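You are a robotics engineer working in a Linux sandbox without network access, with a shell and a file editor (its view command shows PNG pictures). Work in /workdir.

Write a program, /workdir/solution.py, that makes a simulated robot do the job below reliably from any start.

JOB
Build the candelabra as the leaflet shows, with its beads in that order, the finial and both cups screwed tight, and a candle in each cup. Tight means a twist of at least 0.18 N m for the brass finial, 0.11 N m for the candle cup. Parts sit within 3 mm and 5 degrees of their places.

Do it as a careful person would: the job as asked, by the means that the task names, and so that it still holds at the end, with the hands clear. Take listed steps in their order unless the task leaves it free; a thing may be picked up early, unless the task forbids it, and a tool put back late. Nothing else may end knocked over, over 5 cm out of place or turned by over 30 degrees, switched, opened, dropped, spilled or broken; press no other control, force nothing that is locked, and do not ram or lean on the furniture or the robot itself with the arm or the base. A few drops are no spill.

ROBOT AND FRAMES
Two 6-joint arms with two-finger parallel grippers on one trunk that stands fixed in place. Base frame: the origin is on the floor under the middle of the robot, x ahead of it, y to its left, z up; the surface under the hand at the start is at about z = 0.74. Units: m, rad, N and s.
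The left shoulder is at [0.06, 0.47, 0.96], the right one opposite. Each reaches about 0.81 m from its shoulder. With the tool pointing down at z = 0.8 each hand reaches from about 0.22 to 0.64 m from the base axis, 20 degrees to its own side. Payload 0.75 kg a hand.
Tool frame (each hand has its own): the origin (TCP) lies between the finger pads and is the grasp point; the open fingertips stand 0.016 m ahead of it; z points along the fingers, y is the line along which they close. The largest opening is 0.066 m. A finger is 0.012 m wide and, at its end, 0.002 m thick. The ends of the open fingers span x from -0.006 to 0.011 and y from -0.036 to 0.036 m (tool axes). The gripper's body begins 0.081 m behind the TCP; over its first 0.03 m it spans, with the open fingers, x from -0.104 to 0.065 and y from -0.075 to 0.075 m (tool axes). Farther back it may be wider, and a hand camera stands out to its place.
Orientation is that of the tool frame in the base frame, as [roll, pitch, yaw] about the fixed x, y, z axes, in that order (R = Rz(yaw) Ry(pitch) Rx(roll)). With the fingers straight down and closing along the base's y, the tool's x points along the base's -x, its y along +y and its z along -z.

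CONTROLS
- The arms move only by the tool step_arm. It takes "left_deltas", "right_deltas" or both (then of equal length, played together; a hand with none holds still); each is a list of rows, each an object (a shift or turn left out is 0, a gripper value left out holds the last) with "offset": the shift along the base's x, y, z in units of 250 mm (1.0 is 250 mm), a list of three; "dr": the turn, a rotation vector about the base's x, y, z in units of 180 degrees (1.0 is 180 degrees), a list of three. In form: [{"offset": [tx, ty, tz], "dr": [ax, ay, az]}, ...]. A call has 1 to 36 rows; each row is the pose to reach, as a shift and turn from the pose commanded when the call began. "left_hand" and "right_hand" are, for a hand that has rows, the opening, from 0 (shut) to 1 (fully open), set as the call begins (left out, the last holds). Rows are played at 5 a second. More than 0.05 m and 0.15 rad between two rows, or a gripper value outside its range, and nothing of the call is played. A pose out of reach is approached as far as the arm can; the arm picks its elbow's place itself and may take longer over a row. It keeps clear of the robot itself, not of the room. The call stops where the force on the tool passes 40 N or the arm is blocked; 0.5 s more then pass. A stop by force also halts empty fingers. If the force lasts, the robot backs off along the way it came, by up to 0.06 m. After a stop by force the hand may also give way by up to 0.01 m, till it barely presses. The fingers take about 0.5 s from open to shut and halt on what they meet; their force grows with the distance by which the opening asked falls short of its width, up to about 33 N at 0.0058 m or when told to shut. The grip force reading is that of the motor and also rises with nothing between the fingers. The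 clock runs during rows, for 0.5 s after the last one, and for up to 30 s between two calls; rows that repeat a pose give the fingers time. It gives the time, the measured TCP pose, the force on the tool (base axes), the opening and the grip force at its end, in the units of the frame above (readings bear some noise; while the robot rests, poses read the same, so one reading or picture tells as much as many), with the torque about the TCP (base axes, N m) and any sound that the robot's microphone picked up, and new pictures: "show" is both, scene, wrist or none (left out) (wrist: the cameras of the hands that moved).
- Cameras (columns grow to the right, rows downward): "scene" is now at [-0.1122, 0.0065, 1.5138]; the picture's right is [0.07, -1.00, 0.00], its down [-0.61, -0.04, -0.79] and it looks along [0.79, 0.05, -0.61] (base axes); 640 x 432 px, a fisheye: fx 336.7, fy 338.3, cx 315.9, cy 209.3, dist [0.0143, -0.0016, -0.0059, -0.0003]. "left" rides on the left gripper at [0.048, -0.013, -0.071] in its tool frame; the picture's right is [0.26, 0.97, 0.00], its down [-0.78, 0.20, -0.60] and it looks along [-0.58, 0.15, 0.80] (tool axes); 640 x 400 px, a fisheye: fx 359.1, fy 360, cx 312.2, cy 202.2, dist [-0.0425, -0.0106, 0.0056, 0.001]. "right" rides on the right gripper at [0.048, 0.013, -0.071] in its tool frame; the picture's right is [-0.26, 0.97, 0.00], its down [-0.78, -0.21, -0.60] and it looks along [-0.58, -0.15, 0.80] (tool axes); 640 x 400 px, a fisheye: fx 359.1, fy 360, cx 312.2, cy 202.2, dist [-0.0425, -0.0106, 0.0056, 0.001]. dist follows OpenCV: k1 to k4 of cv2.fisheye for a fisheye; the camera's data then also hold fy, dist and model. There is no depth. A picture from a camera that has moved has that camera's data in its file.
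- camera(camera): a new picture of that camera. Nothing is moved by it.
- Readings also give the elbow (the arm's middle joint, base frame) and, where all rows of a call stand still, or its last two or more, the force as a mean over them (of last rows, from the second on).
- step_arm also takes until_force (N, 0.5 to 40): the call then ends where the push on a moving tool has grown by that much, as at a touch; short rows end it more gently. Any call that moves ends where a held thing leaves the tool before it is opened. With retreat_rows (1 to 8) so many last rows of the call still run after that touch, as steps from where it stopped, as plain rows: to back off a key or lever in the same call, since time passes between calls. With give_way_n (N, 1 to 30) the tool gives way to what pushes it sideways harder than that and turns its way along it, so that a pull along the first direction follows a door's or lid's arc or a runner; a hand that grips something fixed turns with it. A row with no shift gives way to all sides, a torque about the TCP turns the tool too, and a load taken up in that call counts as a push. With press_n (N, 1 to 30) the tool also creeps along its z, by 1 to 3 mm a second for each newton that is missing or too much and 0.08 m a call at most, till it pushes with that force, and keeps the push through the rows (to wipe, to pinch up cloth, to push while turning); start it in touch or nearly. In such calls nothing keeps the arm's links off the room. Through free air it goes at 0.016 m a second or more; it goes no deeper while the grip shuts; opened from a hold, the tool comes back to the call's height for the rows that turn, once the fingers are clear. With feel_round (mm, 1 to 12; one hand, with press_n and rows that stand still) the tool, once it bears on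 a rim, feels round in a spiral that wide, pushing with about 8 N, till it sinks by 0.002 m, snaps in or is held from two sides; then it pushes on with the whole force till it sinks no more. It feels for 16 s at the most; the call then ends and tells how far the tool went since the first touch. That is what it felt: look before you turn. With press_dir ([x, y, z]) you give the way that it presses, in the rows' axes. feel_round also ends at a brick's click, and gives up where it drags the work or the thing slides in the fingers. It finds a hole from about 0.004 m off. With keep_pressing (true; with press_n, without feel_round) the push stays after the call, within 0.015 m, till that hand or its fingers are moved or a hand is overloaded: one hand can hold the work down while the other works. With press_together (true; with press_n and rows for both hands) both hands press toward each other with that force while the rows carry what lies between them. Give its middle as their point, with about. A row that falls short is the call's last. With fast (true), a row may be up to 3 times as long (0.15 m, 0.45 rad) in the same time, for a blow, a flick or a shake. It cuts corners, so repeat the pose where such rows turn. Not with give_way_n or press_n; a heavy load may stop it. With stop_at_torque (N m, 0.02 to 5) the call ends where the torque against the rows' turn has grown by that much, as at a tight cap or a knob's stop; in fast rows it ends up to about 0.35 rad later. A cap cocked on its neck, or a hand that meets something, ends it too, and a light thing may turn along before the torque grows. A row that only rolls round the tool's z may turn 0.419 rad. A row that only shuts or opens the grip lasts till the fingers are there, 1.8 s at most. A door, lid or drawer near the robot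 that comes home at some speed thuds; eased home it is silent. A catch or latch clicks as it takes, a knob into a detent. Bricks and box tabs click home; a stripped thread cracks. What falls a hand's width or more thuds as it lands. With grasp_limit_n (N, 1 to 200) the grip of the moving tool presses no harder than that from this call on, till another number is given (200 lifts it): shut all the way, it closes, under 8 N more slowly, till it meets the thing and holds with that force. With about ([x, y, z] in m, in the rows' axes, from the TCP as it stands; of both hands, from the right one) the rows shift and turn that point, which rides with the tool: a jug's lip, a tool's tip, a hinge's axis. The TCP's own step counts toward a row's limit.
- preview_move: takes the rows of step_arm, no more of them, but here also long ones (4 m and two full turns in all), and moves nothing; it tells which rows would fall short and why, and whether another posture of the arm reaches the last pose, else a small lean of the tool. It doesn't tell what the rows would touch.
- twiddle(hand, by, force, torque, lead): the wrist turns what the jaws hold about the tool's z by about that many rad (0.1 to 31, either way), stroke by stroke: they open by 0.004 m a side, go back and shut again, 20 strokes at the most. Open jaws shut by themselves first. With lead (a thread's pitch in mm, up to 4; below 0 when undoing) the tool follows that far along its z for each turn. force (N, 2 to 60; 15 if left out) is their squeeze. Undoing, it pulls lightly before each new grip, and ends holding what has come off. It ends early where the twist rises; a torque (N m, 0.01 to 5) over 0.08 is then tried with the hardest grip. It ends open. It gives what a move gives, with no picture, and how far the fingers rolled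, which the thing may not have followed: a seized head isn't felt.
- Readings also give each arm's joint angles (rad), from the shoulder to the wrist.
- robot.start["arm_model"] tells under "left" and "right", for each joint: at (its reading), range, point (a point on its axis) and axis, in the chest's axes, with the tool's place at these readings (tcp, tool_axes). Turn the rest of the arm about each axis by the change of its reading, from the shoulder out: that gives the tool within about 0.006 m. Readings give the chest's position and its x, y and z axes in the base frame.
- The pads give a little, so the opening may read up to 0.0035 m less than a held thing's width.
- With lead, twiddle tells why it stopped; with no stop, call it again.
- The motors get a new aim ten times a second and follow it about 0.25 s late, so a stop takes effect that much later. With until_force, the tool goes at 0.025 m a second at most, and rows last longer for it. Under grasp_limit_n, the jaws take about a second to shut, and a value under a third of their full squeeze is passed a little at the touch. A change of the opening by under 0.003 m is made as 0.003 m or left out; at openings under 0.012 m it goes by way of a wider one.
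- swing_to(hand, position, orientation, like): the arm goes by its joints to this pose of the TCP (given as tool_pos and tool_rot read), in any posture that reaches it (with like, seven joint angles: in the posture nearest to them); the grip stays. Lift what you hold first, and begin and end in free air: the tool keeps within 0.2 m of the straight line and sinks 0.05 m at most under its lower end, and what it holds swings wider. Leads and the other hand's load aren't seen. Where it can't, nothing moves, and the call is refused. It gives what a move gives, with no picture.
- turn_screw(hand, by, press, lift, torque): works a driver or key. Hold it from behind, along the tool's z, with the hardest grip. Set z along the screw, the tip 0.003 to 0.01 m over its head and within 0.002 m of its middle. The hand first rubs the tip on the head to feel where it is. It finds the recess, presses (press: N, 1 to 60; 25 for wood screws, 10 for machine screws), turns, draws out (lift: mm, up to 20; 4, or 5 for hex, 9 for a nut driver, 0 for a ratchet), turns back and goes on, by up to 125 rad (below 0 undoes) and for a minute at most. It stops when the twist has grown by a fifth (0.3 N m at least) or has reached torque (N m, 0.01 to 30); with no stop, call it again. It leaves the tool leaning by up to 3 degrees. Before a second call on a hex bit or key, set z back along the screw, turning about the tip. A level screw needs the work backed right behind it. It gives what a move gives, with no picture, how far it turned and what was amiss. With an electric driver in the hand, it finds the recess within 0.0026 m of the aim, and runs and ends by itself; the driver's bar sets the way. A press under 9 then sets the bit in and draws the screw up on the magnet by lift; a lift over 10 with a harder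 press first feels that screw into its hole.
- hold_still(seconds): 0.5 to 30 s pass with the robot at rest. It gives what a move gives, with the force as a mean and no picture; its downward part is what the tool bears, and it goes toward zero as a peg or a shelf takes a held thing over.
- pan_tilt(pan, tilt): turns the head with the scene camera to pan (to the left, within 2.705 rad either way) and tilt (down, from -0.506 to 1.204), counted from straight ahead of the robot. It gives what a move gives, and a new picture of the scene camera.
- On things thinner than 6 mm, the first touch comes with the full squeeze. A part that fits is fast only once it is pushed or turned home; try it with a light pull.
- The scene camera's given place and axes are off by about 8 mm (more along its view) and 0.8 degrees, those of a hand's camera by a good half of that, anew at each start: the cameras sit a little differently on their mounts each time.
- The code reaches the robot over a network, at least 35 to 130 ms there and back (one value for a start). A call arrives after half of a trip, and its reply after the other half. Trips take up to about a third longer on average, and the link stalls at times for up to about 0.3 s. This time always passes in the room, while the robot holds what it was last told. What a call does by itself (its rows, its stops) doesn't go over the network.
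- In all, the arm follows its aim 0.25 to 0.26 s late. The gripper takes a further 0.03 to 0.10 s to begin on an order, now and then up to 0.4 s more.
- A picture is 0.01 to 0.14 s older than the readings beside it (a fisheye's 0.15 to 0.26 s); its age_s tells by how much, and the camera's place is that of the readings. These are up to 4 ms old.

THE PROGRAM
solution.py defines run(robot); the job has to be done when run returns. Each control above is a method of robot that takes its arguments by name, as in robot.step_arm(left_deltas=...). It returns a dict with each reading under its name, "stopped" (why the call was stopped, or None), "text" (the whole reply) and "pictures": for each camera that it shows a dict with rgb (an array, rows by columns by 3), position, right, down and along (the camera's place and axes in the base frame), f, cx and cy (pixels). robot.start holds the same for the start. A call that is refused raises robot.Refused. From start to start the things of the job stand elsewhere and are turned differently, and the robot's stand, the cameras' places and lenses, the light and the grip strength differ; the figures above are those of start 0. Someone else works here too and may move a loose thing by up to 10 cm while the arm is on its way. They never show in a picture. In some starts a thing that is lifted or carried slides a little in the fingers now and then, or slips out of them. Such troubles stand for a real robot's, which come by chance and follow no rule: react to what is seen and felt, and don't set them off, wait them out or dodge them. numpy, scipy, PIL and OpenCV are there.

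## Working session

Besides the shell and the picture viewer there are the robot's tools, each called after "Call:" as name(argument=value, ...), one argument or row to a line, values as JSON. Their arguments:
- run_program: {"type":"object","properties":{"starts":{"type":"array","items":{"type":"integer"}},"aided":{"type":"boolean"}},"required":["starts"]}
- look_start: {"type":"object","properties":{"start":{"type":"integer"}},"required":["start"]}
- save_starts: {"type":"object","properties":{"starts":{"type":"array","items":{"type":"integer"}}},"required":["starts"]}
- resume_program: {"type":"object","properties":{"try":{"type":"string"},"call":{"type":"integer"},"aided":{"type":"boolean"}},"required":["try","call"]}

Start 0 reads:
time_s: 0.0
left_tool_pos: [0.3501, 0.0536, 1.0173]
left_tool_rot: [3.13, -0.009, 3.14]
left_wrist_force: [-0.5, 0.5, -0.1]
left_torque: [-0.02, -0.03, 0.02]
left_finger_gap: 0.0659
left_finger_force: 0.1
left_joint angles: [0.962, 0.572, 0.0, 0.873, 0.0, 1.71, 0.96]
left_elbow: [0.1819, 0.2951, 1.1801]
right_tool_pos: [0.4058, -0.3737, 1.0667]
right_tool_rot: [-3.14, -0.009, -3.14]
right_wrist_force: [-0.4, -0.6, 1.1]
right_torque: [0.01, 0.03, -0.04]
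right_finger_gap: 0.0659
right_finger_force: 0.0
right_joint angles: [0.272, 0.005, 0.0, 1.545, 0.0, 1.602, 0.269]
right_elbow: [0.1191, -0.4539, 1.2601]
chest position: [-0.0001, 0.0001, 0.96]
chest axes: [[1.0, -0.0002, 0.0], [0.0002, 1.0, 0.0], [0.0, 0.0, 1.0]]
head pan, tilt: [0.068, 0.653]
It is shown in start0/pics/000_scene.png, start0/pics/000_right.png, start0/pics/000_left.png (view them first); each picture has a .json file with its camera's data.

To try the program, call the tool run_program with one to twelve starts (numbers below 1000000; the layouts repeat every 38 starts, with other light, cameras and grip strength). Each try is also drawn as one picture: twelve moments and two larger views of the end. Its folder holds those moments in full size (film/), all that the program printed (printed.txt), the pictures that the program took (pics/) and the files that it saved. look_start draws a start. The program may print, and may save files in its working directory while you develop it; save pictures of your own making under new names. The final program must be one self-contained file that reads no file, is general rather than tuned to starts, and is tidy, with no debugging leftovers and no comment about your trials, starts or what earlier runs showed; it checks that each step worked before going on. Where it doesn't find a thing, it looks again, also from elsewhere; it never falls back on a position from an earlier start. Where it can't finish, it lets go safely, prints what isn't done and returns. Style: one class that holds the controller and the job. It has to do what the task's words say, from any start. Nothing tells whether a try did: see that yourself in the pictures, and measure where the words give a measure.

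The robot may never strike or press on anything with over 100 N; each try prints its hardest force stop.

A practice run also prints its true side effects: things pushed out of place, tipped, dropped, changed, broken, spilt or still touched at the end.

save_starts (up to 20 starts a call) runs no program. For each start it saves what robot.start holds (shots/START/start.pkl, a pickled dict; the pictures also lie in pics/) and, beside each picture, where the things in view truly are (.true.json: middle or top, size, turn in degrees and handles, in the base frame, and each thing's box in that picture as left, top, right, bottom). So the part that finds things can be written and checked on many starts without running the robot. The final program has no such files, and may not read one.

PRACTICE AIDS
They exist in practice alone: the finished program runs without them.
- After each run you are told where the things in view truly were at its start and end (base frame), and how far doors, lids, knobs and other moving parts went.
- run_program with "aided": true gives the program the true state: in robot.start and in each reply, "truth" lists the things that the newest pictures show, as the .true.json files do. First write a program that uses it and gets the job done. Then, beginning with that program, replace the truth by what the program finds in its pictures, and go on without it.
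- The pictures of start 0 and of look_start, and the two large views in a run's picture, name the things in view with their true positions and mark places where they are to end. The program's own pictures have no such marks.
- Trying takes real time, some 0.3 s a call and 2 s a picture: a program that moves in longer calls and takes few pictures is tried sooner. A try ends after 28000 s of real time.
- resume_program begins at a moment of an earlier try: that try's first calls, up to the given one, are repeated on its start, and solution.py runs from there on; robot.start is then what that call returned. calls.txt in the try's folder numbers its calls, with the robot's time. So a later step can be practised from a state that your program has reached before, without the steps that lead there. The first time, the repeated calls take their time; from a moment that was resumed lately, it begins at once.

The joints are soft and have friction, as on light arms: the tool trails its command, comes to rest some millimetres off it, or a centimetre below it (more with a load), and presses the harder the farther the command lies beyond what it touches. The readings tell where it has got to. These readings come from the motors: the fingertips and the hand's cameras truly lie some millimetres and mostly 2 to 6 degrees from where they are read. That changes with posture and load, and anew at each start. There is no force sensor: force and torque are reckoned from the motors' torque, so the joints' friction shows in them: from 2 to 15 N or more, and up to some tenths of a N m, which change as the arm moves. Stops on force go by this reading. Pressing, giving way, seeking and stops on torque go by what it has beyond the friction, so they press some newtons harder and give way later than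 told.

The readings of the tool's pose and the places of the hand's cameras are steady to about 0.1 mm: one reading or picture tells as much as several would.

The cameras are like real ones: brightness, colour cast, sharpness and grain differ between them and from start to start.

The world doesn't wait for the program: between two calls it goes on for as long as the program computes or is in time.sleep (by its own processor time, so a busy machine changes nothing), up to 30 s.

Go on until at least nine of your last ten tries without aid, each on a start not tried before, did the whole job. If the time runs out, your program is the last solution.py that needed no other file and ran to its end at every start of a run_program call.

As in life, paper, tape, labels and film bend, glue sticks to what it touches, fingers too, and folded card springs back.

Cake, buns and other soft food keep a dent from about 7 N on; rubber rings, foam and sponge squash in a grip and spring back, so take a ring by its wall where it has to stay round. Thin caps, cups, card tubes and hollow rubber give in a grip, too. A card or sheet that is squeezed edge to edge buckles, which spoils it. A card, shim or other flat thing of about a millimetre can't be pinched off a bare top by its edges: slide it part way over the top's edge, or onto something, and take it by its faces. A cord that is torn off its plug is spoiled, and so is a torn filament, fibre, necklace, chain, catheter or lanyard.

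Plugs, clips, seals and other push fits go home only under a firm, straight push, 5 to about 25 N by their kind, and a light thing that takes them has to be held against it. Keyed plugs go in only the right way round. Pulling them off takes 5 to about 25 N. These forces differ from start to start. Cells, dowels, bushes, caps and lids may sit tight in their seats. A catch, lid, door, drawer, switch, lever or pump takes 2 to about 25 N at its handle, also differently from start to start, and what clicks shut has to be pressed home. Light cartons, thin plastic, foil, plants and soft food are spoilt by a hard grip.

```bash
cd /workdir && ls -laR . | head -50 && cat start0/pics/*.json && nproc && free -g && python3 -c "import cv2, scipy, numpy; print(cv2.__version__, scipy.__version__, numpy.__version__)"
```

```text
.:
total 16
drwxr-xr-x  4 agent agent 4096 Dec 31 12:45 .
drwxr-xr-x 22 root  root  4096 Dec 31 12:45 ..
drwxr-xr-x  2 agent agent 4096 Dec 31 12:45 pics
drwxr-xr-x  3 agent agent 4096 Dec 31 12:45 start0

./pics:
total 8
drwxr-xr-x 2 agent agent 4096 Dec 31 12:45 .
drwxr-xr-x 4 agent agent 4096 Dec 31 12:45 ..

./start0:
total 12
drwxr-xr-x 3 agent agent 4096 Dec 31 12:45 .
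drwxr-xr-x 4 agent agent 4096 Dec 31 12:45 ..
drwxr-xr-x 2 agent agent 4096 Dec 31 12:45 pics

./start0/pics:
total 1108
drwxr-xr-x 2 agent agent   4096 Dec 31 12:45 .
drwxr-xr-x 3 agent agent   4096 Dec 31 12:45 ..
-rw-r--r-- 1 agent agent    271 Jan  1  1970 000_left.json
-rw-r--r-- 1 agent agent 381184 Jan  1  1970 000_left.png
-rw-r--r-- 1 agent agent    277 Jan  1  1970 000_right.json
-rw-r--r-- 1 agent agent 349294 Jan  1  1970 000_right.png
-rw-r--r-- 1 agent agent    276 Jan  1  1970 000_scene.json
-rw-r--r-- 1 agent agent 375937 Jan  1  1970 000_scene.png
{"position": [0.3033, 0.0404, 1.0884], "right": [-0.2523, 0.9676, 0.0142], "down": [0.7812, 0.1951, 0.593], "along": [0.571, 0.1608, -0.805], "f": 359.1, "cx": 312.2, "cy": 202.2, "fy": 360.0, "dist": [-0.0425, -0.0106, 0.0056, 0.001], "model": "fisheye", "age_s": 0.227}{"position": [0.3575, -0.3619, 1.1385], "right": [0.2554, 0.9668, -0.0043], "down": [0.7808, -0.2037, 0.5906], "along": [0.5701, -0.1542, -0.8069], "f": 359.1, "cx": 312.2, "cy": 202.2, "fy": 360.0, "dist": [-0.0425, -0.0106, 0.0056, 0.001], "model": "fisheye", "age_s": 0.162}{"position": [-0.1122, 0.0065, 1.5138], "right": [0.0679, -0.9977, 0.0], "down": [-0.6065, -0.0413, -0.794], "along": [0.7922, 0.0539, -0.6079], "f": 336.7, "cx": 315.9, "cy": 209.3, "fy": 338.3, "dist": [0.0143, -0.0016, -0.0059, -0.0003], "model": "fisheye", "age_s": 0.216}2
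               total        used        free      shared  buff/cache   available
Mem:               3           0           3           0           0           3
Swap:              0           0           0
4.12.0 1.16.1 2.3.5
```

View /workdir/start0/pics/000_scene.png

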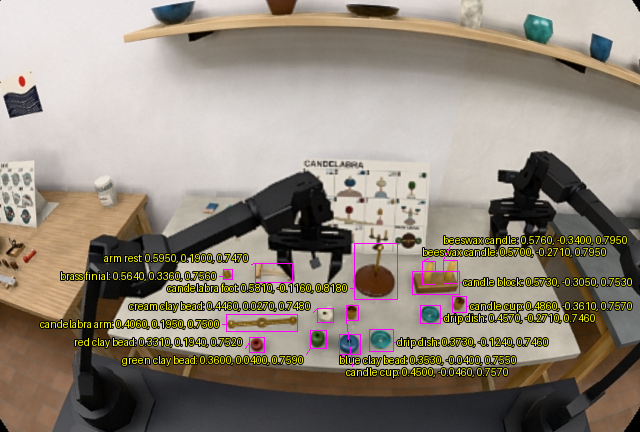

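View /workdir/start0/pics/000_left.png

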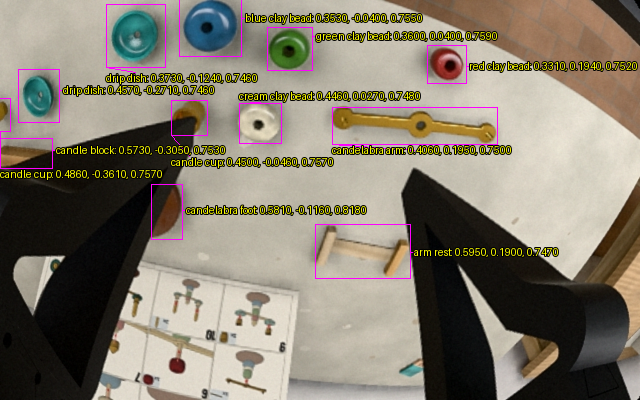

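View /workdir/start0/pics/000_right.png

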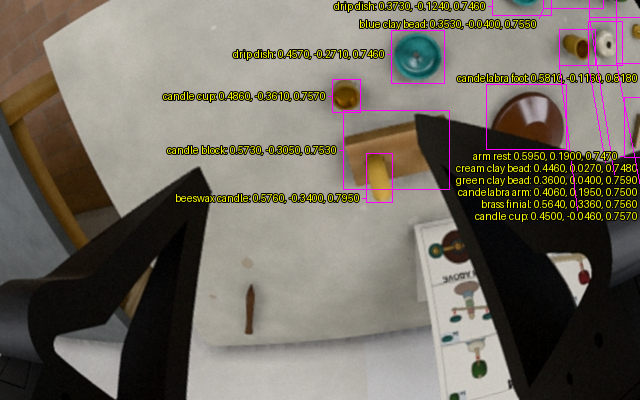

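Call:
save_starts(
  starts=[0,1,2,3,4,5,6,7,8,9,10,11,12,13,14,15,16,17,18,19],
)

```text
shots/0: start.pkl, pics/000_scene.true.json, pics/000_right.true.json, pics/000_left.true.json
shots/1: start.pkl, pics/000_scene.true.json, pics/000_right.true.json, pics/000_left.true.json
shots/2: start.pkl, pics/000_scene.true.json, pics/000_right.true.json, pics/000_left.true.json
shots/3: start.pkl, pics/000_scene.true.json, pics/000_right.true.json, pics/000_left.true.json
shots/4: start.pkl, pics/000_scene.true.json, pics/000_right.true.json, pics/000_left.true.json
shots/5: start.pkl, pics/000_scene.true.json, pics/000_right.true.json, pics/000_left.true.json
shots/6: start.pkl, pics/000_scene.true.json, pics/000_right.true.json, pics/000_left.true.json
shots/7: start.pkl, pics/000_scene.true.json, pics/000_right.true.json, pics/000_left.true.json
shots/8: start.pkl, pics/000_scene.true.json, pics/000_right.true.json, pics/000_left.true.json
shots/9: start.pkl, pics/000_scene.true.json, pics/000_right.true.json, pics/000_left.true.json
shots/10: start.pkl, pics/000_scene.true.json, pics/000_right.true.json, pics/000_left.true.json
shots/11: start.pkl, pics/000_scene.true.json, pics/000_right.true.json, pics/000_left.true.json
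shots/12: start.pkl, pics/000_scene.true.json, pics/000_right.true.json, pics/000_left.true.json
shots/13: start.pkl, pics/000_scene.true.json, pics/000_right.true.json, pics/000_left.true.json
shots/14: start.pkl, pics/000_scene.true.json, pics/000_right.true.json, pics/000_left.true.json
shots/15: start.pkl, pics/000_scene.true.json, pics/000_right.true.json, pics/000_left.true.json
shots/16: start.pkl, pics/000_scene.true.json, pics/000_right.true.json, pics/000_left.true.json
shots/17: start.pkl, pics/000_scene.true.json, pics/000_right.true.json, pics/000_left.true.json
shots/18: start.pkl, pics/000_scene.true.json, pics/000_right.true.json, pics/000_left.true.json
shots/19: start.pkl, pics/000_scene.true.json, pics/000_right.true.json, pics/000_left.true.json
```

```bash
cd /workdir && ls -R shots/0 && cat shots/0/pics/000_scene.true.json && python3 -c "
import pickle
d=pickle.load(open('shots/0/start.pkl','rb'))
for k,v in d.items():
    if k=='pictures':
        for c,p in v.items(): print(c,{a:(b if a!='rgb' else b.shape) for a,b in p.items()})
    else: print(k,repr(v))
"
```

```text
shots/0:
pics
start.pkl

shots/0/pics:
000_left.json
000_left.png
000_left.true.json
000_right.json
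000_right.png
000_right.true.json
000_scene.json
000_scene.png
000_scene.true.json
{"time_s": 0.0, "things": [{"name": "candelabra foot", "centre": [0.581, -0.116, 0.818], "size": [0.128, 0.128, 0.157], "yaw": 168.0, "tilt": 0, "foot_top_z": [0.74, 0.897], "box": [354, 243, 397, 299]}, {"name": "blue clay bead", "centre": [0.353, -0.04, 0.755], "size": [0.053, 0.053, 0.03], "yaw": 140.0, "tilt": 0, "foot_top_z": [0.74, 0.77], "box": [339, 334, 360, 354]}, {"name": "cream clay bead", "centre": [0.446, 0.027, 0.748], "size": [0.044, 0.044, 0.016], "yaw": -23.0, "tilt": 0, "foot_top_z": [0.74, 0.756], "box": [317, 308, 333, 322]}, {"name": "green clay bead", "centre": [0.36, 0.04, 0.759], "size": [0.04, 0.04, 0.038], "yaw": -32.0, "tilt": 0, "foot_top_z": [0.74, 0.778], "box": [310, 330, 326, 348]}, {"name": "candelabra arm", "centre": [0.406, 0.195, 0.75], "size": [0.194, 0.03, 0.021], "yaw": 101.0, "tilt": 0, "foot_top_z": [0.74, 0.761], "box": [226, 314, 297, 331]}, {"name": "red clay bead", "centre": [0.331, 0.194, 0.752], "size": [0.034, 0.034, 0.024], "yaw": -98.0, "tilt": 0, "foot_top_z": [0.74, 0.764], "box": [249, 337, 264, 352]}, {"name": "drip dish", "centre": [0.373, -0.124, 0.746], "size": [0.056, 0.056, 0.012], "yaw": -89.0, "tilt": 0, "foot_top_z": [0.74, 0.752], "box": [369, 329, 393, 351]}, {"name": "beeswax candle", "centre": [0.57, -0.271, 0.795], "size": [0.022, 0.022, 0.098], "yaw": -85.0, "tilt": 0, "foot_top_z": [0.746, 0.844], "box": [422, 261, 435, 284]}, {"name": "drip dish", "centre": [0.457, -0.271, 0.746], "size": [0.056, 0.056, 0.012], "yaw": -138.0, "tilt": 0, "foot_top_z": [0.74, 0.752], "box": [420, 305, 440, 323]}, {"name": "beeswax candle", "centre": [0.576, -0.34, 0.795], "size": [0.022, 0.022, 0.098], "yaw": -85.0, "tilt": 0, "foot_top_z":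 [0.746, 0.844], "box": [443, 260, 457, 283]}, {"name": "brass finial", "centre": [0.564, 0.336, 0.756], "size": [0.026, 0.026, 0.031], "yaw": -47.0, "tilt": 0, "foot_top_z": [0.74, 0.771], "box": [223, 269, 232, 279]}, {"name": "candle cup", "centre": [0.45, -0.046, 0.757], "size": [0.031, 0.031, 0.034], "yaw": -59.0, "tilt": 0, "foot_top_z": [0.74, 0.774], "box": [346, 305, 358, 320]}, {"name": "candle cup", "centre": [0.486, -0.361, 0.757], "size": [0.031, 0.031, 0.034], "yaw": -138.0, "tilt": 0, "foot_top_z": [0.74, 0.774], "box": [452, 296, 466, 312]}, {"name": "candle block", "centre": [0.573, -0.305, 0.753], "size": [0.13, 0.06, 0.026], "yaw": -85.0, "tilt": 0, "foot_top_z": [0.74, 0.766], "box": [412, 271, 459, 294]}, {"name": "arm rest", "centre": [0.595, 0.19, 0.747], "size": [0.112, 0.06, 0.014], "yaw": -90.0, "tilt": 0, "foot_top_z": [0.74, 0.754], "box": [255, 263, 292, 282]}]}stopped None
text 'time_s: 0.0\nleft_tool_pos: [0.3501, 0.0536, 1.0173]\nleft_tool_rot: [3.13, -0.009, 3.14]\nleft_wrist_force: [-0.5, 0.5, -0.1]\nleft_torque: [-0.02, -0.03, 0.02]\nleft_finger_gap: 0.0659\nleft_finger_force: 0.1\nleft_joint angles: [0.962, 0.572, 0.0, 0.873, 0.0, 1.71, 0.96]\nleft_elbow: [0.1819, 0.2951, 1.1801]\nright_tool_pos: [0.4058, -0.3737, 1.0667]\nright_tool_rot: [-3.14, -0.009, -3.14]\nright_wrist_force: [-0.4, -0.6, 1.1]\nright_torque: [0.01, 0.03, -0.04]\nright_finger_gap: 0.0659\nright_finger_force: 0.0\nright_joint angles: [0.272, 0.005, 0.0, 1.545, 0.0, 1.602, 0.269]\nright_elbow: [0.1191, -0.4539, 1.2601]\nchest position: [-0.0001, 0.0001, 0.96]\nchest axes: [[1.0, -0.0002, 0.0], [0.0002, 1.0, 0.0], [0.0, 0.0, 1.0]]\nhead pan, tilt: [0.068, 0.653]'
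time_s 0.0
left_tool_pos [0.3501, 0.0536, 1.0173]
left_tool_rot [3.13, -0.009, 3.14]
left_wrist_force [-0.5, 0.5, -0.1]
left_torque [-0.02, -0.03, 0.02]
left_finger_gap 0.0659
left_finger_force 0.1
left_joint angles [0.962, 0.572, 0.0, 0.873, 0.0, 1.71, 0.96]
left_elbow [0.1819, 0.2951, 1.1801]
right_tool_pos [0.4058, -0.3737, 1.0667]
right_tool_rot [-3.14, -0.009, -3.14]
right_wrist_force [-0.4, -0.6, 1.1]
right_torque [0.01, 0.03, -0.04]
right_finger_gap 0.0659
right_finger_force 0.0
right_joint angles [0.272, 0.005, 0.0, 1.545, 0.0, 1.602, 0.269]
right_elbow [0.1191, -0.4539, 1.2601]
chest position [-0.0001, 0.0001, 0.96]
chest axes [[1.0, -0.0002, 0.0], [0.0002, 1.0, 0.0], [0.0, 0.0, 1.0]]
head pan, tilt [0.068, 0.653]
scene {'position': array([-0.1122,  0.0065,  1.5138]), 'right': array([ 0.0679, -0.9977,  0.    ]), 'down': array([-0.6065, -0.0413, -0.794 ]), 'along': array([ 0.7922,  0.0539, -0.6079]), 'f': 336.7, 'cx': 315.9, 'cy': 209.3, 'fy': 338.3, 'dist': array([ 0.0143, -0.0016, -0.0059, -0.0003]), 'model': 'fisheye', 'age_s': 0.216, 'rgb': (432, 640, 3)}
right {'position': array([ 0.3575, -0.3619,  1.1385]), 'right': array([ 0.2554,  0.9668, -0.0043]), 'down': array([ 0.7808, -0.2037,  0.5906]), 'along': array([ 0.5701, -0.1542, -0.8069]), 'f': 359.1, 'cx': 312.2, 'cy': 202.2, 'fy': 360.0, 'dist': array([-0.0425, -0.0106,  0.0056,  0.001 ]), 'model': 'fisheye', 'age_s': 0.162, 'rgb': (400, 640, 3)}
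left {'position': array([0.3033, 0.0404, 1.0884]), 'right': array([-0.2523,  0.9676,  0.0142]), 'down': array([0.7812, 0.1951, 0.593 ]), 'along': array([ 0.571 ,  0.1608, -0.805 ]), 'f': 359.1, 'cx': 312.2, 'cy': 202.2, 'fy': 360.0, 'dist': array([-0.0425, -0.0106,  0.0056,  0.001 ]), 'model': 'fisheye', 'age_s': 0.227, 'rgb': (400, 640, 3)}
arm_model {'left': {'at': [0.96255, 0.57299, 0.0, 0.87301, 0.0, 1.71112, 0.95976], 'range': [[-3.05433, 3.05433], [-1.81514, 1.22173], [0.0, 0.0], [0.03491, 3.10669], [-3.05433, 3.05433], [-1.8326, 2.19911], [-3.05433, 3.05433]], 'point': [[0.06, 0.47, -0.048], [0.06, 0.47, 0.0], [0.06, 0.47, 0.0], [0.1815, 0.2955, 0.2198], [0.2949, 0.1326, 0.2447], [0.3516, 0.0512, 0.2571], [0.3507, 0.0525, 0.1524]], 'axis': [[0.0, 0.0, -1.0], [0.8206, 0.5714, 0.0], [0.0, 0.0, 0.0], [0.8206, 0.5714, 0.0], [-0.567, 0.8143, -0.1244], [0.8206, 0.5714, 0.0], [0.0089, -0.0127, 0.9999]], 'slides': [False, False, False, False, False, False, False], 'tcp': [0.3499, 0.0537, 0.0574], 'tool_axes': [[-1.0, 0.002, 0.0081], [0.0021, 0.9999, 0.0127], [-0.0081, 0.0127, -0.9999]]}, 'right': {'at': [0.27192, 0.00454, 0.0, 1.54392, 0.00035, 1.60239, 0.26878], 'range': [[-3.05433, 3.05433], [-1.81514, 1.22173], [0.0, 0.0], [0.03491, 3.10669], [-3.05433, 3.05433], [-1.8326, 2.19911], [-3.05433, 3.05433]], 'point': [[0.06, -0.47, -0.0481], [0.06, -0.47, 0.0], [0.06, -0.47, 0.0], [0.1187, -0.4536, 0.2997], [0.3113, -0.3999, 0.3042], [0.4076, -0.3731, 0.3064], [0.4066, -0.3733, 0.2017]], 'axis': [[0.0, 0.0, 1.0], [-0.2686, 0.9633, 0.0], [0.0, 0.0, 0.0], [-0.2686, 0.9633, 0.0], [0.963, 0.2685, 0.0222], [-0.2686, 0.9633, 0.0004], [-0.0092, -0.0021, -1.0]], 'slides': [False, False, False, False, False, False, False], 'tcp': [0.4058, -0.3735, 0.1067], 'tool_axes': [[-1.0, -0.0022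, 0.0084], [-0.0022, 1.0, -0.0021], [-0.0084, -0.0021, -1.0]]}}
```

Call:
save_starts(
  starts=[20,21,22,23,24,25,26,27,28,29,30,31,32,33,34,35,36,37],
)

```text
shots/20: start.pkl, pics/000_scene.true.json, pics/000_right.true.json, pics/000_left.true.json
shots/21: start.pkl, pics/000_scene.true.json, pics/000_right.true.json, pics/000_left.true.json
shots/22: start.pkl, pics/000_scene.true.json, pics/000_right.true.json, pics/000_left.true.json
shots/23: start.pkl, pics/000_scene.true.json, pics/000_right.true.json, pics/000_left.true.json
shots/24: start.pkl, pics/000_scene.true.json, pics/000_right.true.json, pics/000_left.true.json
shots/25: start.pkl, pics/000_scene.true.json, pics/000_right.true.json, pics/000_left.true.json
shots/26: start.pkl, pics/000_scene.true.json, pics/000_right.true.json, pics/000_left.true.json
shots/27: start.pkl, pics/000_scene.true.json, pics/000_right.true.json, pics/000_left.true.json
shots/28: start.pkl, pics/000_scene.true.json, pics/000_right.true.json, pics/000_left.true.json
shots/29: start.pkl, pics/000_scene.true.json, pics/000_right.true.json, pics/000_left.true.json
shots/30: start.pkl, pics/000_scene.true.json, pics/000_right.true.json, pics/000_left.true.json
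shots/31: start.pkl, pics/000_scene.true.json, pics/000_right.true.json, pics/000_left.true.json
shots/32: start.pkl, pics/000_scene.true.json, pics/000_right.true.json, pics/000_left.true.json
shots/33: start.pkl, pics/000_scene.true.json, pics/000_right.true.json, pics/000_left.true.json
shots/34: start.pkl, pics/000_scene.true.json, pics/000_right.true.json, pics/000_left.true.json
shots/35: start.pkl, pics/000_scene.true.json, pics/000_right.true.json, pics/000_left.true.json
shots/36: start.pkl, pics/000_scene.true.json, pics/000_right.true.json, pics/000_left.true.json
shots/37: start.pkl, pics/000_scene.true.json, pics/000_right.true.json, pics/000_left.true.json
```

```bash
cd /workdir && mkdir -p dev view && cat > dev/list.py <<'E'
import json,pickle
for s in range(38):
    T={}
    t=json.load(open(f'shots/{s}/pics/000_scene.true.json'))['things']
    d=pickle.load(open(f'shots/{s}/start.pkl','rb'))
    print(s,len(t),d['left_tool_pos'],d['right_tool_pos'],d['head pan, tilt'], d['chest position'])
    if s<6:
        for a in t: print('   ',a['name'],a['centre'],a['size'],a['yaw'],a['tilt'],a['foot_top_z'])
E
python3 dev/list.py; python3 -c "
from PIL import Image
for k in range(2):
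    W=Image.new('RGB',(1920,1296))
    for i in range(9):
        W.paste(Image.open(f'shots/{k*9+i}/pics/000_scene.png'),((i%3)*640,(i//3)*432))
    W.save(f'view/m{k}.png')
"
```

```text
0 15 [0.3501, 0.0536, 1.0173] [0.4058, -0.3737, 1.0667] [0.068, 0.653] [-0.0001, 0.0001, 0.96]
    candelabra foot [0.581, -0.116, 0.818] [0.128, 0.128, 0.157] 168.0 0 [0.74, 0.897]
    blue clay bead [0.353, -0.04, 0.755] [0.053, 0.053, 0.03] 140.0 0 [0.74, 0.77]
    cream clay bead [0.446, 0.027, 0.748] [0.044, 0.044, 0.016] -23.0 0 [0.74, 0.756]
    green clay bead [0.36, 0.04, 0.759] [0.04, 0.04, 0.038] -32.0 0 [0.74, 0.778]
    candelabra arm [0.406, 0.195, 0.75] [0.194, 0.03, 0.021] 101.0 0 [0.74, 0.761]
    red clay bead [0.331, 0.194, 0.752] [0.034, 0.034, 0.024] -98.0 0 [0.74, 0.764]
    drip dish [0.373, -0.124, 0.746] [0.056, 0.056, 0.012] -89.0 0 [0.74, 0.752]
    beeswax candle [0.57, -0.271, 0.795] [0.022, 0.022, 0.098] -85.0 0 [0.746, 0.844]
    drip dish [0.457, -0.271, 0.746] [0.056, 0.056, 0.012] -138.0 0 [0.74, 0.752]
    beeswax candle [0.576, -0.34, 0.795] [0.022, 0.022, 0.098] -85.0 0 [0.746, 0.844]
    brass finial [0.564, 0.336, 0.756] [0.026, 0.026, 0.031] -47.0 0 [0.74, 0.771]
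    candle cup [0.45, -0.046, 0.757] [0.031, 0.031, 0.034] -59.0 0 [0.74, 0.774]
    candle cup [0.486, -0.361, 0.757] [0.031, 0.031, 0.034] -138.0 0 [0.74, 0.774]
    candle block [0.573, -0.305, 0.753] [0.13, 0.06, 0.026] -85.0 0 [0.74, 0.766]
    arm rest [0.595, 0.19, 0.747] [0.112, 0.06, 0.014] -90.0 0 [0.74, 0.754]
1 15 [0.3276, 0.1344, 1.0612] [0.2768, -0.0861, 1.083] [0.084, 1.201] [-0.0001, 0.0001, 0.96]
    candelabra foot [0.365, 0.057, 0.818] [0.128, 0.128, 0.157] -82.0 0 [0.74, 0.897]
    blue clay bead [0.424, 0.345, 0.755] [0.053, 0.053, 0.03] -138.0 0 [0.74, 0.77]
    cream clay bead [0.306, 0.274, 0.748] [0.044, 0.044, 0.016] -95.0 0 [0.74, 0.756]
    green clay bead [0.349, 0.186, 0.759] [0.04, 0.04, 0.038] -54.0 0 [0.74, 0.778]
    candelabra arm [0.492, 0.183, 0.754] [0.194, 0.03, 0.021] -174.0 2 [0.74, 0.768]
    red clay bead [0.585, 0.292, 0.752] [0.034, 0.034, 0.024] 68.0 0 [0.74, 0.764]
    drip dish [0.232, 0.172, 0.746] [0.056, 0.056, 0.012] -105.0 0 [0.74, 0.752]
    beeswax candle [0.453, -0.227, 0.795] [0.022, 0.022, 0.098] -76.0 0 [0.746, 0.844]
    drip dish [0.288, -0.238, 0.746] [0.056, 0.056, 0.012] 106.0 0 [0.74, 0.752]
    beeswax candle [0.47, -0.295, 0.795] [0.022, 0.022, 0.098] -76.0 0 [0.746, 0.844]
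    brass finial [0.245, 0.022, 0.756] [0.026, 0.026, 0.031] -107.0 0 [0.74, 0.771]
    candle cup [0.518, 0.0, 0.757] [0.031, 0.031, 0.034] -125.0 0 [0.74, 0.774]
    candle cup [0.414, -0.053, 0.757] [0.031, 0.031, 0.034] -73.0 0 [0.74, 0.774]
    arm rest [0.519, 0.213, 0.747] [0.112, 0.06, 0.014] -85.0 0 [0.74, 0.754]
    candle block [0.462, -0.261, 0.753] [0.13, 0.06, 0.026] -76.0 0 [0.74, 0.766]
2 16 [0.3515, 0.0412, 0.9573] [0.3315, -0.2556, 1.0534] [-0.302, 0.808] [-0.0, -0.0002, 0.9599]
    candelabra foot [0.389, 0.007, 0.818] [0.128, 0.128, 0.157] 76.0 0 [0.74, 0.897]
    blue clay bead [0.477, -0.125, 0.755] [0.053, 0.053, 0.03] 179.0 0 [0.74, 0.77]
    cream clay bead [0.247, 0.277, 0.748] [0.044, 0.044, 0.016] 55.0 0 [0.74, 0.756]
    green clay bead [0.289, 0.15, 0.759] [0.04, 0.04, 0.038] -107.0 0 [0.74, 0.778]
    candelabra arm [0.466, 0.299, 0.753] [0.194, 0.03, 0.021] 29.0 1 [0.74, 0.766]
    red clay bead [0.443, 0.154, 0.752] [0.034, 0.034, 0.024] -45.0 0 [0.74, 0.764]
    drip dish [0.346, -0.126, 0.746] [0.056, 0.056, 0.012] 82.0 0 [0.74, 0.752]
    beeswax candle [0.546, -0.268, 0.795] [0.022, 0.022, 0.098] -110.0 0 [0.746, 0.844]
    drip dish [0.377, -0.247, 0.746] [0.056, 0.056, 0.012] -122.0 0 [0.74, 0.752]
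    beeswax candle [0.521, -0.334, 0.795] [0.022, 0.022, 0.098] -110.0 0 [0.746, 0.844]
    brass finial [0.424, 0.422, 0.756] [0.026, 0.026, 0.031] -136.0 0 [0.74, 0.771]
    candle cup [0.4, -0.368, 0.757] [0.031, 0.031, 0.034] 135.0 0 [0.74, 0.774]
    candle cup [0.473, -0.191, 0.757] [0.031, 0.031, 0.034] -105.0 0 [0.74, 0.774]
    candle block [0.534, -0.301, 0.753] [0.13, 0.06, 0.026] -110.0 0 [0.74, 0.766]
    leaflet [0.724, -0.006, 0.873] [0.42, 0.193, 0.265] -86.0 0 [0.74, 1.005]
    arm rest [0.549, 0.311, 0.747] [0.112, 0.06, 0.014] -62.0 0 [0.74, 0.754]
3 14 [0.28, 0.0776, 1.0764] [0.3284, -0.1312, 1.0184] [-0.26, 1.201] [-0.0001, 0.0, 0.9599]
    candelabra foot [0.473, -0.018, 0.818] [0.128, 0.128, 0.157] -92.0 0 [0.74, 0.897]
    blue clay bead [0.387, 0.187, 0.755] [0.053, 0.053, 0.03] 137.0 0 [0.74, 0.77]
    cream clay bead [0.328, 0.094, 0.748] [0.044, 0.044, 0.016] -117.0 0 [0.74, 0.756]
    green clay bead [0.304, 0.194, 0.759] [0.04, 0.04, 0.038] -41.0 0 [0.74, 0.778]
    candelabra arm [0.483, 0.403, 0.75] [0.194, 0.03, 0.021] -171.0 0 [0.74, 0.761]
    red clay bead [0.278, 0.29, 0.752] [0.034, 0.034, 0.024] 68.0 0 [0.74, 0.764]
    drip dish [0.402, -0.194, 0.746] [0.056, 0.056, 0.012] -8.0 0 [0.74, 0.752]
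    beeswax candle [0.49, -0.16, 0.795] [0.022, 0.022, 0.098] -72.0 0 [0.746, 0.844]
    drip dish [0.324, -0.285, 0.746] [0.056, 0.056, 0.012] 15.0 0 [0.74, 0.752]
    beeswax candle [0.511, -0.227, 0.795] [0.022, 0.022, 0.098] -72.0 0 [0.746, 0.844]
    brass finial [0.254, 0.036, 0.756] [0.026, 0.026, 0.031] -77.0 0 [0.74, 0.771]
    candle cup [0.329, -0.06, 0.757] [0.031, 0.031, 0.034] 152.0 0 [0.74, 0.774]
    candle cup [0.522, 0.145, 0.757] [0.031, 0.031, 0.034] -138.0 0 [0.74, 0.774]
    candle block [0.501, -0.194, 0.753] [0.13, 0.06, 0.026] -72.0 0 [0.74, 0.766]
4 15 [0.3635, 0.2071, 1.0219] [0.3245, -0.1409, 1.0001] [0.168, 0.716] [-0.0, 0.0001, 0.9599]
    candelabra foot [0.492, 0.034, 0.818] [0.128, 0.128, 0.157] 43.0 0 [0.74, 0.897]
    blue clay bead [0.442, 0.204, 0.755] [0.053, 0.053, 0.03] 24.0 0 [0.74, 0.77]
    cream clay bead [0.288, 0.223, 0.748] [0.044, 0.044, 0.016] 113.0 0 [0.74, 0.756]
    green clay bead [0.356, 0.292, 0.759] [0.04, 0.04, 0.038] 87.0 0 [0.74, 0.778]
    candelabra arm [0.511, 0.34, 0.758] [0.194, 0.03, 0.021] 0.0 8 [0.739, 0.777]
    red clay bead [0.546, 0.234, 0.752] [0.034, 0.034, 0.024] 67.0 0 [0.74, 0.764]
    drip dish [0.299, 0.09, 0.746] [0.056, 0.056, 0.012] 109.0 0 [0.74, 0.752]
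    beeswax candle [0.465, -0.231, 0.795] [0.022, 0.022, 0.098] -110.0 0 [0.746, 0.844]
    drip dish [0.303, -0.106, 0.746] [0.056, 0.056, 0.012] 124.0 0 [0.74, 0.752]
    beeswax candle [0.44, -0.297, 0.795] [0.022, 0.022, 0.098] -110.0 0 [0.746, 0.844]
    brass finial [0.29, 0.009, 0.756] [0.026, 0.026, 0.031] 121.0 0 [0.74, 0.771]
    candle cup [0.339, -0.192, 0.757] [0.031, 0.031, 0.034] -17.0 0 [0.74, 0.774]
    candle cup [0.448, -0.096, 0.757] [0.031, 0.031, 0.034] 164.0 0 [0.74, 0.774]
    candle block [0.453, -0.264, 0.753] [0.13, 0.06, 0.026] -110.0 0 [0.74, 0.766]
    arm rest [0.626, 0.283, 0.747] [0.112, 0.06, 0.014] -77.0 0 [0.74, 0.754]
5 15 [0.3309, 0.1266, 1.0559] [0.33, -0.1276, 0.9957] [0.103, 0.716] [0.0001, 0.0001, 0.96]
    candelabra foot [0.46, 0.05, 0.818] [0.128, 0.128, 0.157] -90.0 0 [0.74, 0.897]
    blue clay bead [0.421, 0.211, 0.755] [0.053, 0.053, 0.03] -36.0 0 [0.74, 0.77]
    cream clay bead [0.435, 0.306, 0.748] [0.044, 0.044, 0.016] -161.0 0 [0.74, 0.756]
    green clay bead [0.289, 0.11, 0.759] [0.04, 0.04, 0.038] 20.0 0 [0.74, 0.778]
    candelabra arm [0.58, 0.101, 0.75] [0.194, 0.03, 0.021] -73.0 0 [0.74, 0.761]
    red clay bead [0.306, 0.207, 0.752] [0.034, 0.034, 0.024] 48.0 0 [0.74, 0.764]
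    drip dish [0.324, -0.053, 0.746] [0.056, 0.056, 0.012] 163.0 0 [0.74, 0.752]
    beeswax candle [0.572, -0.169, 0.795] [0.022, 0.022, 0.098] -77.0 0 [0.746, 0.844]
    drip dish [0.466, -0.255, 0.746] [0.056, 0.056, 0.012] 35.0 0 [0.74, 0.752]
    beeswax candle [0.588, -0.237, 0.795] [0.022, 0.022, 0.098] -77.0 0 [0.746, 0.844]
    brass finial [0.492, 0.174, 0.756] [0.026, 0.026, 0.031] -61.0 0 [0.74, 0.771]
    candle cup [0.464, -0.066, 0.757] [0.031, 0.031, 0.034] -32.0 0 [0.74, 0.774]
    candle cup [0.527, -0.064, 0.757] [0.031, 0.031, 0.034] 44.0 0 [0.74, 0.774]
    candle block [0.58, -0.203, 0.753] [0.13, 0.06, 0.026] -77.0 0 [0.74, 0.766]
    arm rest [0.545, 0.29, 0.747] [0.112, 0.06, 0.014] -90.0 0 [0.74, 0.754]
6 16 [0.3477, 0.0693, 1.0358] [0.3486, -0.2305, 1.0285] [0.463, 0.731] [0.0002, 0.0001, 0.96]
7 15 [0.2766, 0.0885, 1.0755] [0.447, -0.278, 1.004] [0.187, 0.812] [0.0, -0.0002, 0.96]
8 16 [0.3258, 0.1394, 0.9952] [0.3334, -0.1181, 0.9846] [0.339, 1.096] [0.0001, -0.0001, 0.96]
9 15 [0.3324, 0.122, 0.9992] [0.3223, -0.1464, 1.0235] [0.173, 1.096] [-0.0, 0.0, 0.9599]
10 15 [0.3523, 0.0343, 0.9981] [0.3778, -0.2337, 0.996] [-0.024, 0.972] [-0.0001, -0.0, 0.96]
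11 16 [0.3448, 0.0817, 1.0327] [0.4215, -0.3224, 1.0228] [-0.07, 0.923] [0.0, -0.0, 0.9599]
12 16 [0.3302, 0.1276, 0.9978] [0.3713, -0.1915, 0.9938] [-0.297, 1.143] [-0.0001, -0.0001, 0.96]
13 16 [0.2694, 0.1079, 1.0768] [0.3236, -0.1446, 1.0419] [0.529, 1.201] [-0.0001, 0.0002, 0.9601]
14 16 [0.3927, 0.2572, 1.0483] [0.2829, -0.0641, 1.0596] [0.536, 1.0] [-0.0, -0.0001, 0.96]
15 16 [0.3292, 0.131, 0.9883] [0.3116, -0.1669, 1.0618] [0.077, 1.028] [-0.0001, 0.0, 0.96]
16 14 [0.2641, 0.12, 1.0854] [0.3062, -0.1777, 1.0824] [0.284, 1.035] [0.0001, 0.0, 0.96]
17 16 [0.3407, 0.0957, 0.9807] [0.318, -0.1563, 1.0584] [0.372, 1.035] [-0.0, 0.0, 0.9599]
18 16 [0.3622, 0.2087, 0.995] [0.282, -0.0669, 1.0458] [0.089, 0.635] [-0.0, 0.0, 0.96]
19 16 [0.3426, 0.0887, 1.0298] [0.3291, -0.1306, 1.046] [0.176, 0.929] [-0.0001, 0.0001, 0.9599]
20 16 [0.4461, 0.255, 0.989] [0.2831, -0.0644, 1.0865] [-0.049, 0.632] [-0.0001, -0.0002, 0.96]
21 16 [0.3454, 0.0774, 1.0004] [0.4184, -0.4022, 0.9955] [-0.37, 1.103] [0.0001, -0.0002, 0.96]
22 16 [0.3449, 0.2358, 1.0327] [0.2832, -0.063, 1.085] [0.665, 0.684] [-0.0, 0.0002, 0.9601]
23 16 [0.3499, 0.0541, 0.9996] [0.3396, -0.2447, 1.0236] [-0.192, 0.927] [-0.0, -0.0001, 0.96]
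24 14 [0.283, 0.0654, 1.0758] [0.3374, -0.2476, 1.0774] [0.419, 1.194] [-0.0, 0.0, 0.9601]
25 16 [0.3496, 0.0572, 0.9971] [0.395, -0.3729, 0.9949] [-0.422, 0.698] [0.0, -0.0, 0.9598]
26 15 [0.2743, 0.0951, 1.0631] [0.3079, -0.1757, 1.0874] [-0.319, 1.093] [0.0, 0.0, 0.9601]
27 15 [0.354, 0.0033, 0.9567] [0.3821, -0.3595, 0.9873] [-0.23, 0.958] [0.0001, -0.0, 0.9601]
28 14 [0.3229, 0.1466, 1.0458] [0.3396, -0.0994, 1.0137] [0.122, 1.134] [-0.0, -0.0, 0.9601]
29 16 [0.3552, 0.2217, 1.0413] [0.3504, -0.0511, 1.0175] [0.354, 1.201] [0.0001, -0.0001, 0.9599]
30 15 [0.3438, 0.085, 1.0256] [0.3461, -0.2349, 1.0466] [-0.195, 1.201] [-0.0001, -0.0, 0.96]
31 14 [0.3053, 0.1805, 1.0867] [0.3334, -0.1173, 1.0198] [0.454, 0.873] [-0.0, -0.0001, 0.96]
32 15 [0.3637, 0.2064, 1.0408] [0.2754, -0.0909, 1.0678] [-0.222, 1.157] [-0.0, 0.0001, 0.9601]
33 16 [0.3299, 0.1293, 1.0117] [0.3967, -0.1317, 0.9589] [0.44, 1.201] [0.0002, -0.0001, 0.9599]
34 15 [0.3726, 0.1906, 0.9998] [0.3335, -0.1194, 1.0205] [0.38, 0.675] [0.0001, -0.0001, 0.96]
35 15 [0.3653, 0.2038, 1.0389] [0.3172, -0.1574, 1.0546] [0.243, 1.045] [-0.0, 0.0001, 0.9599]
36 16 [0.4097, 0.2621, 1.0151] [0.3469, -0.0695, 0.9891] [0.159, 0.621] [-0.0, -0.0001, 0.9602]
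37 16 [0.396, 0.2675, 1.0427] [0.3516, -0.0389, 1.0019] [0.342, 0.653] [-0.0, 0.0001, 0.9601]
```

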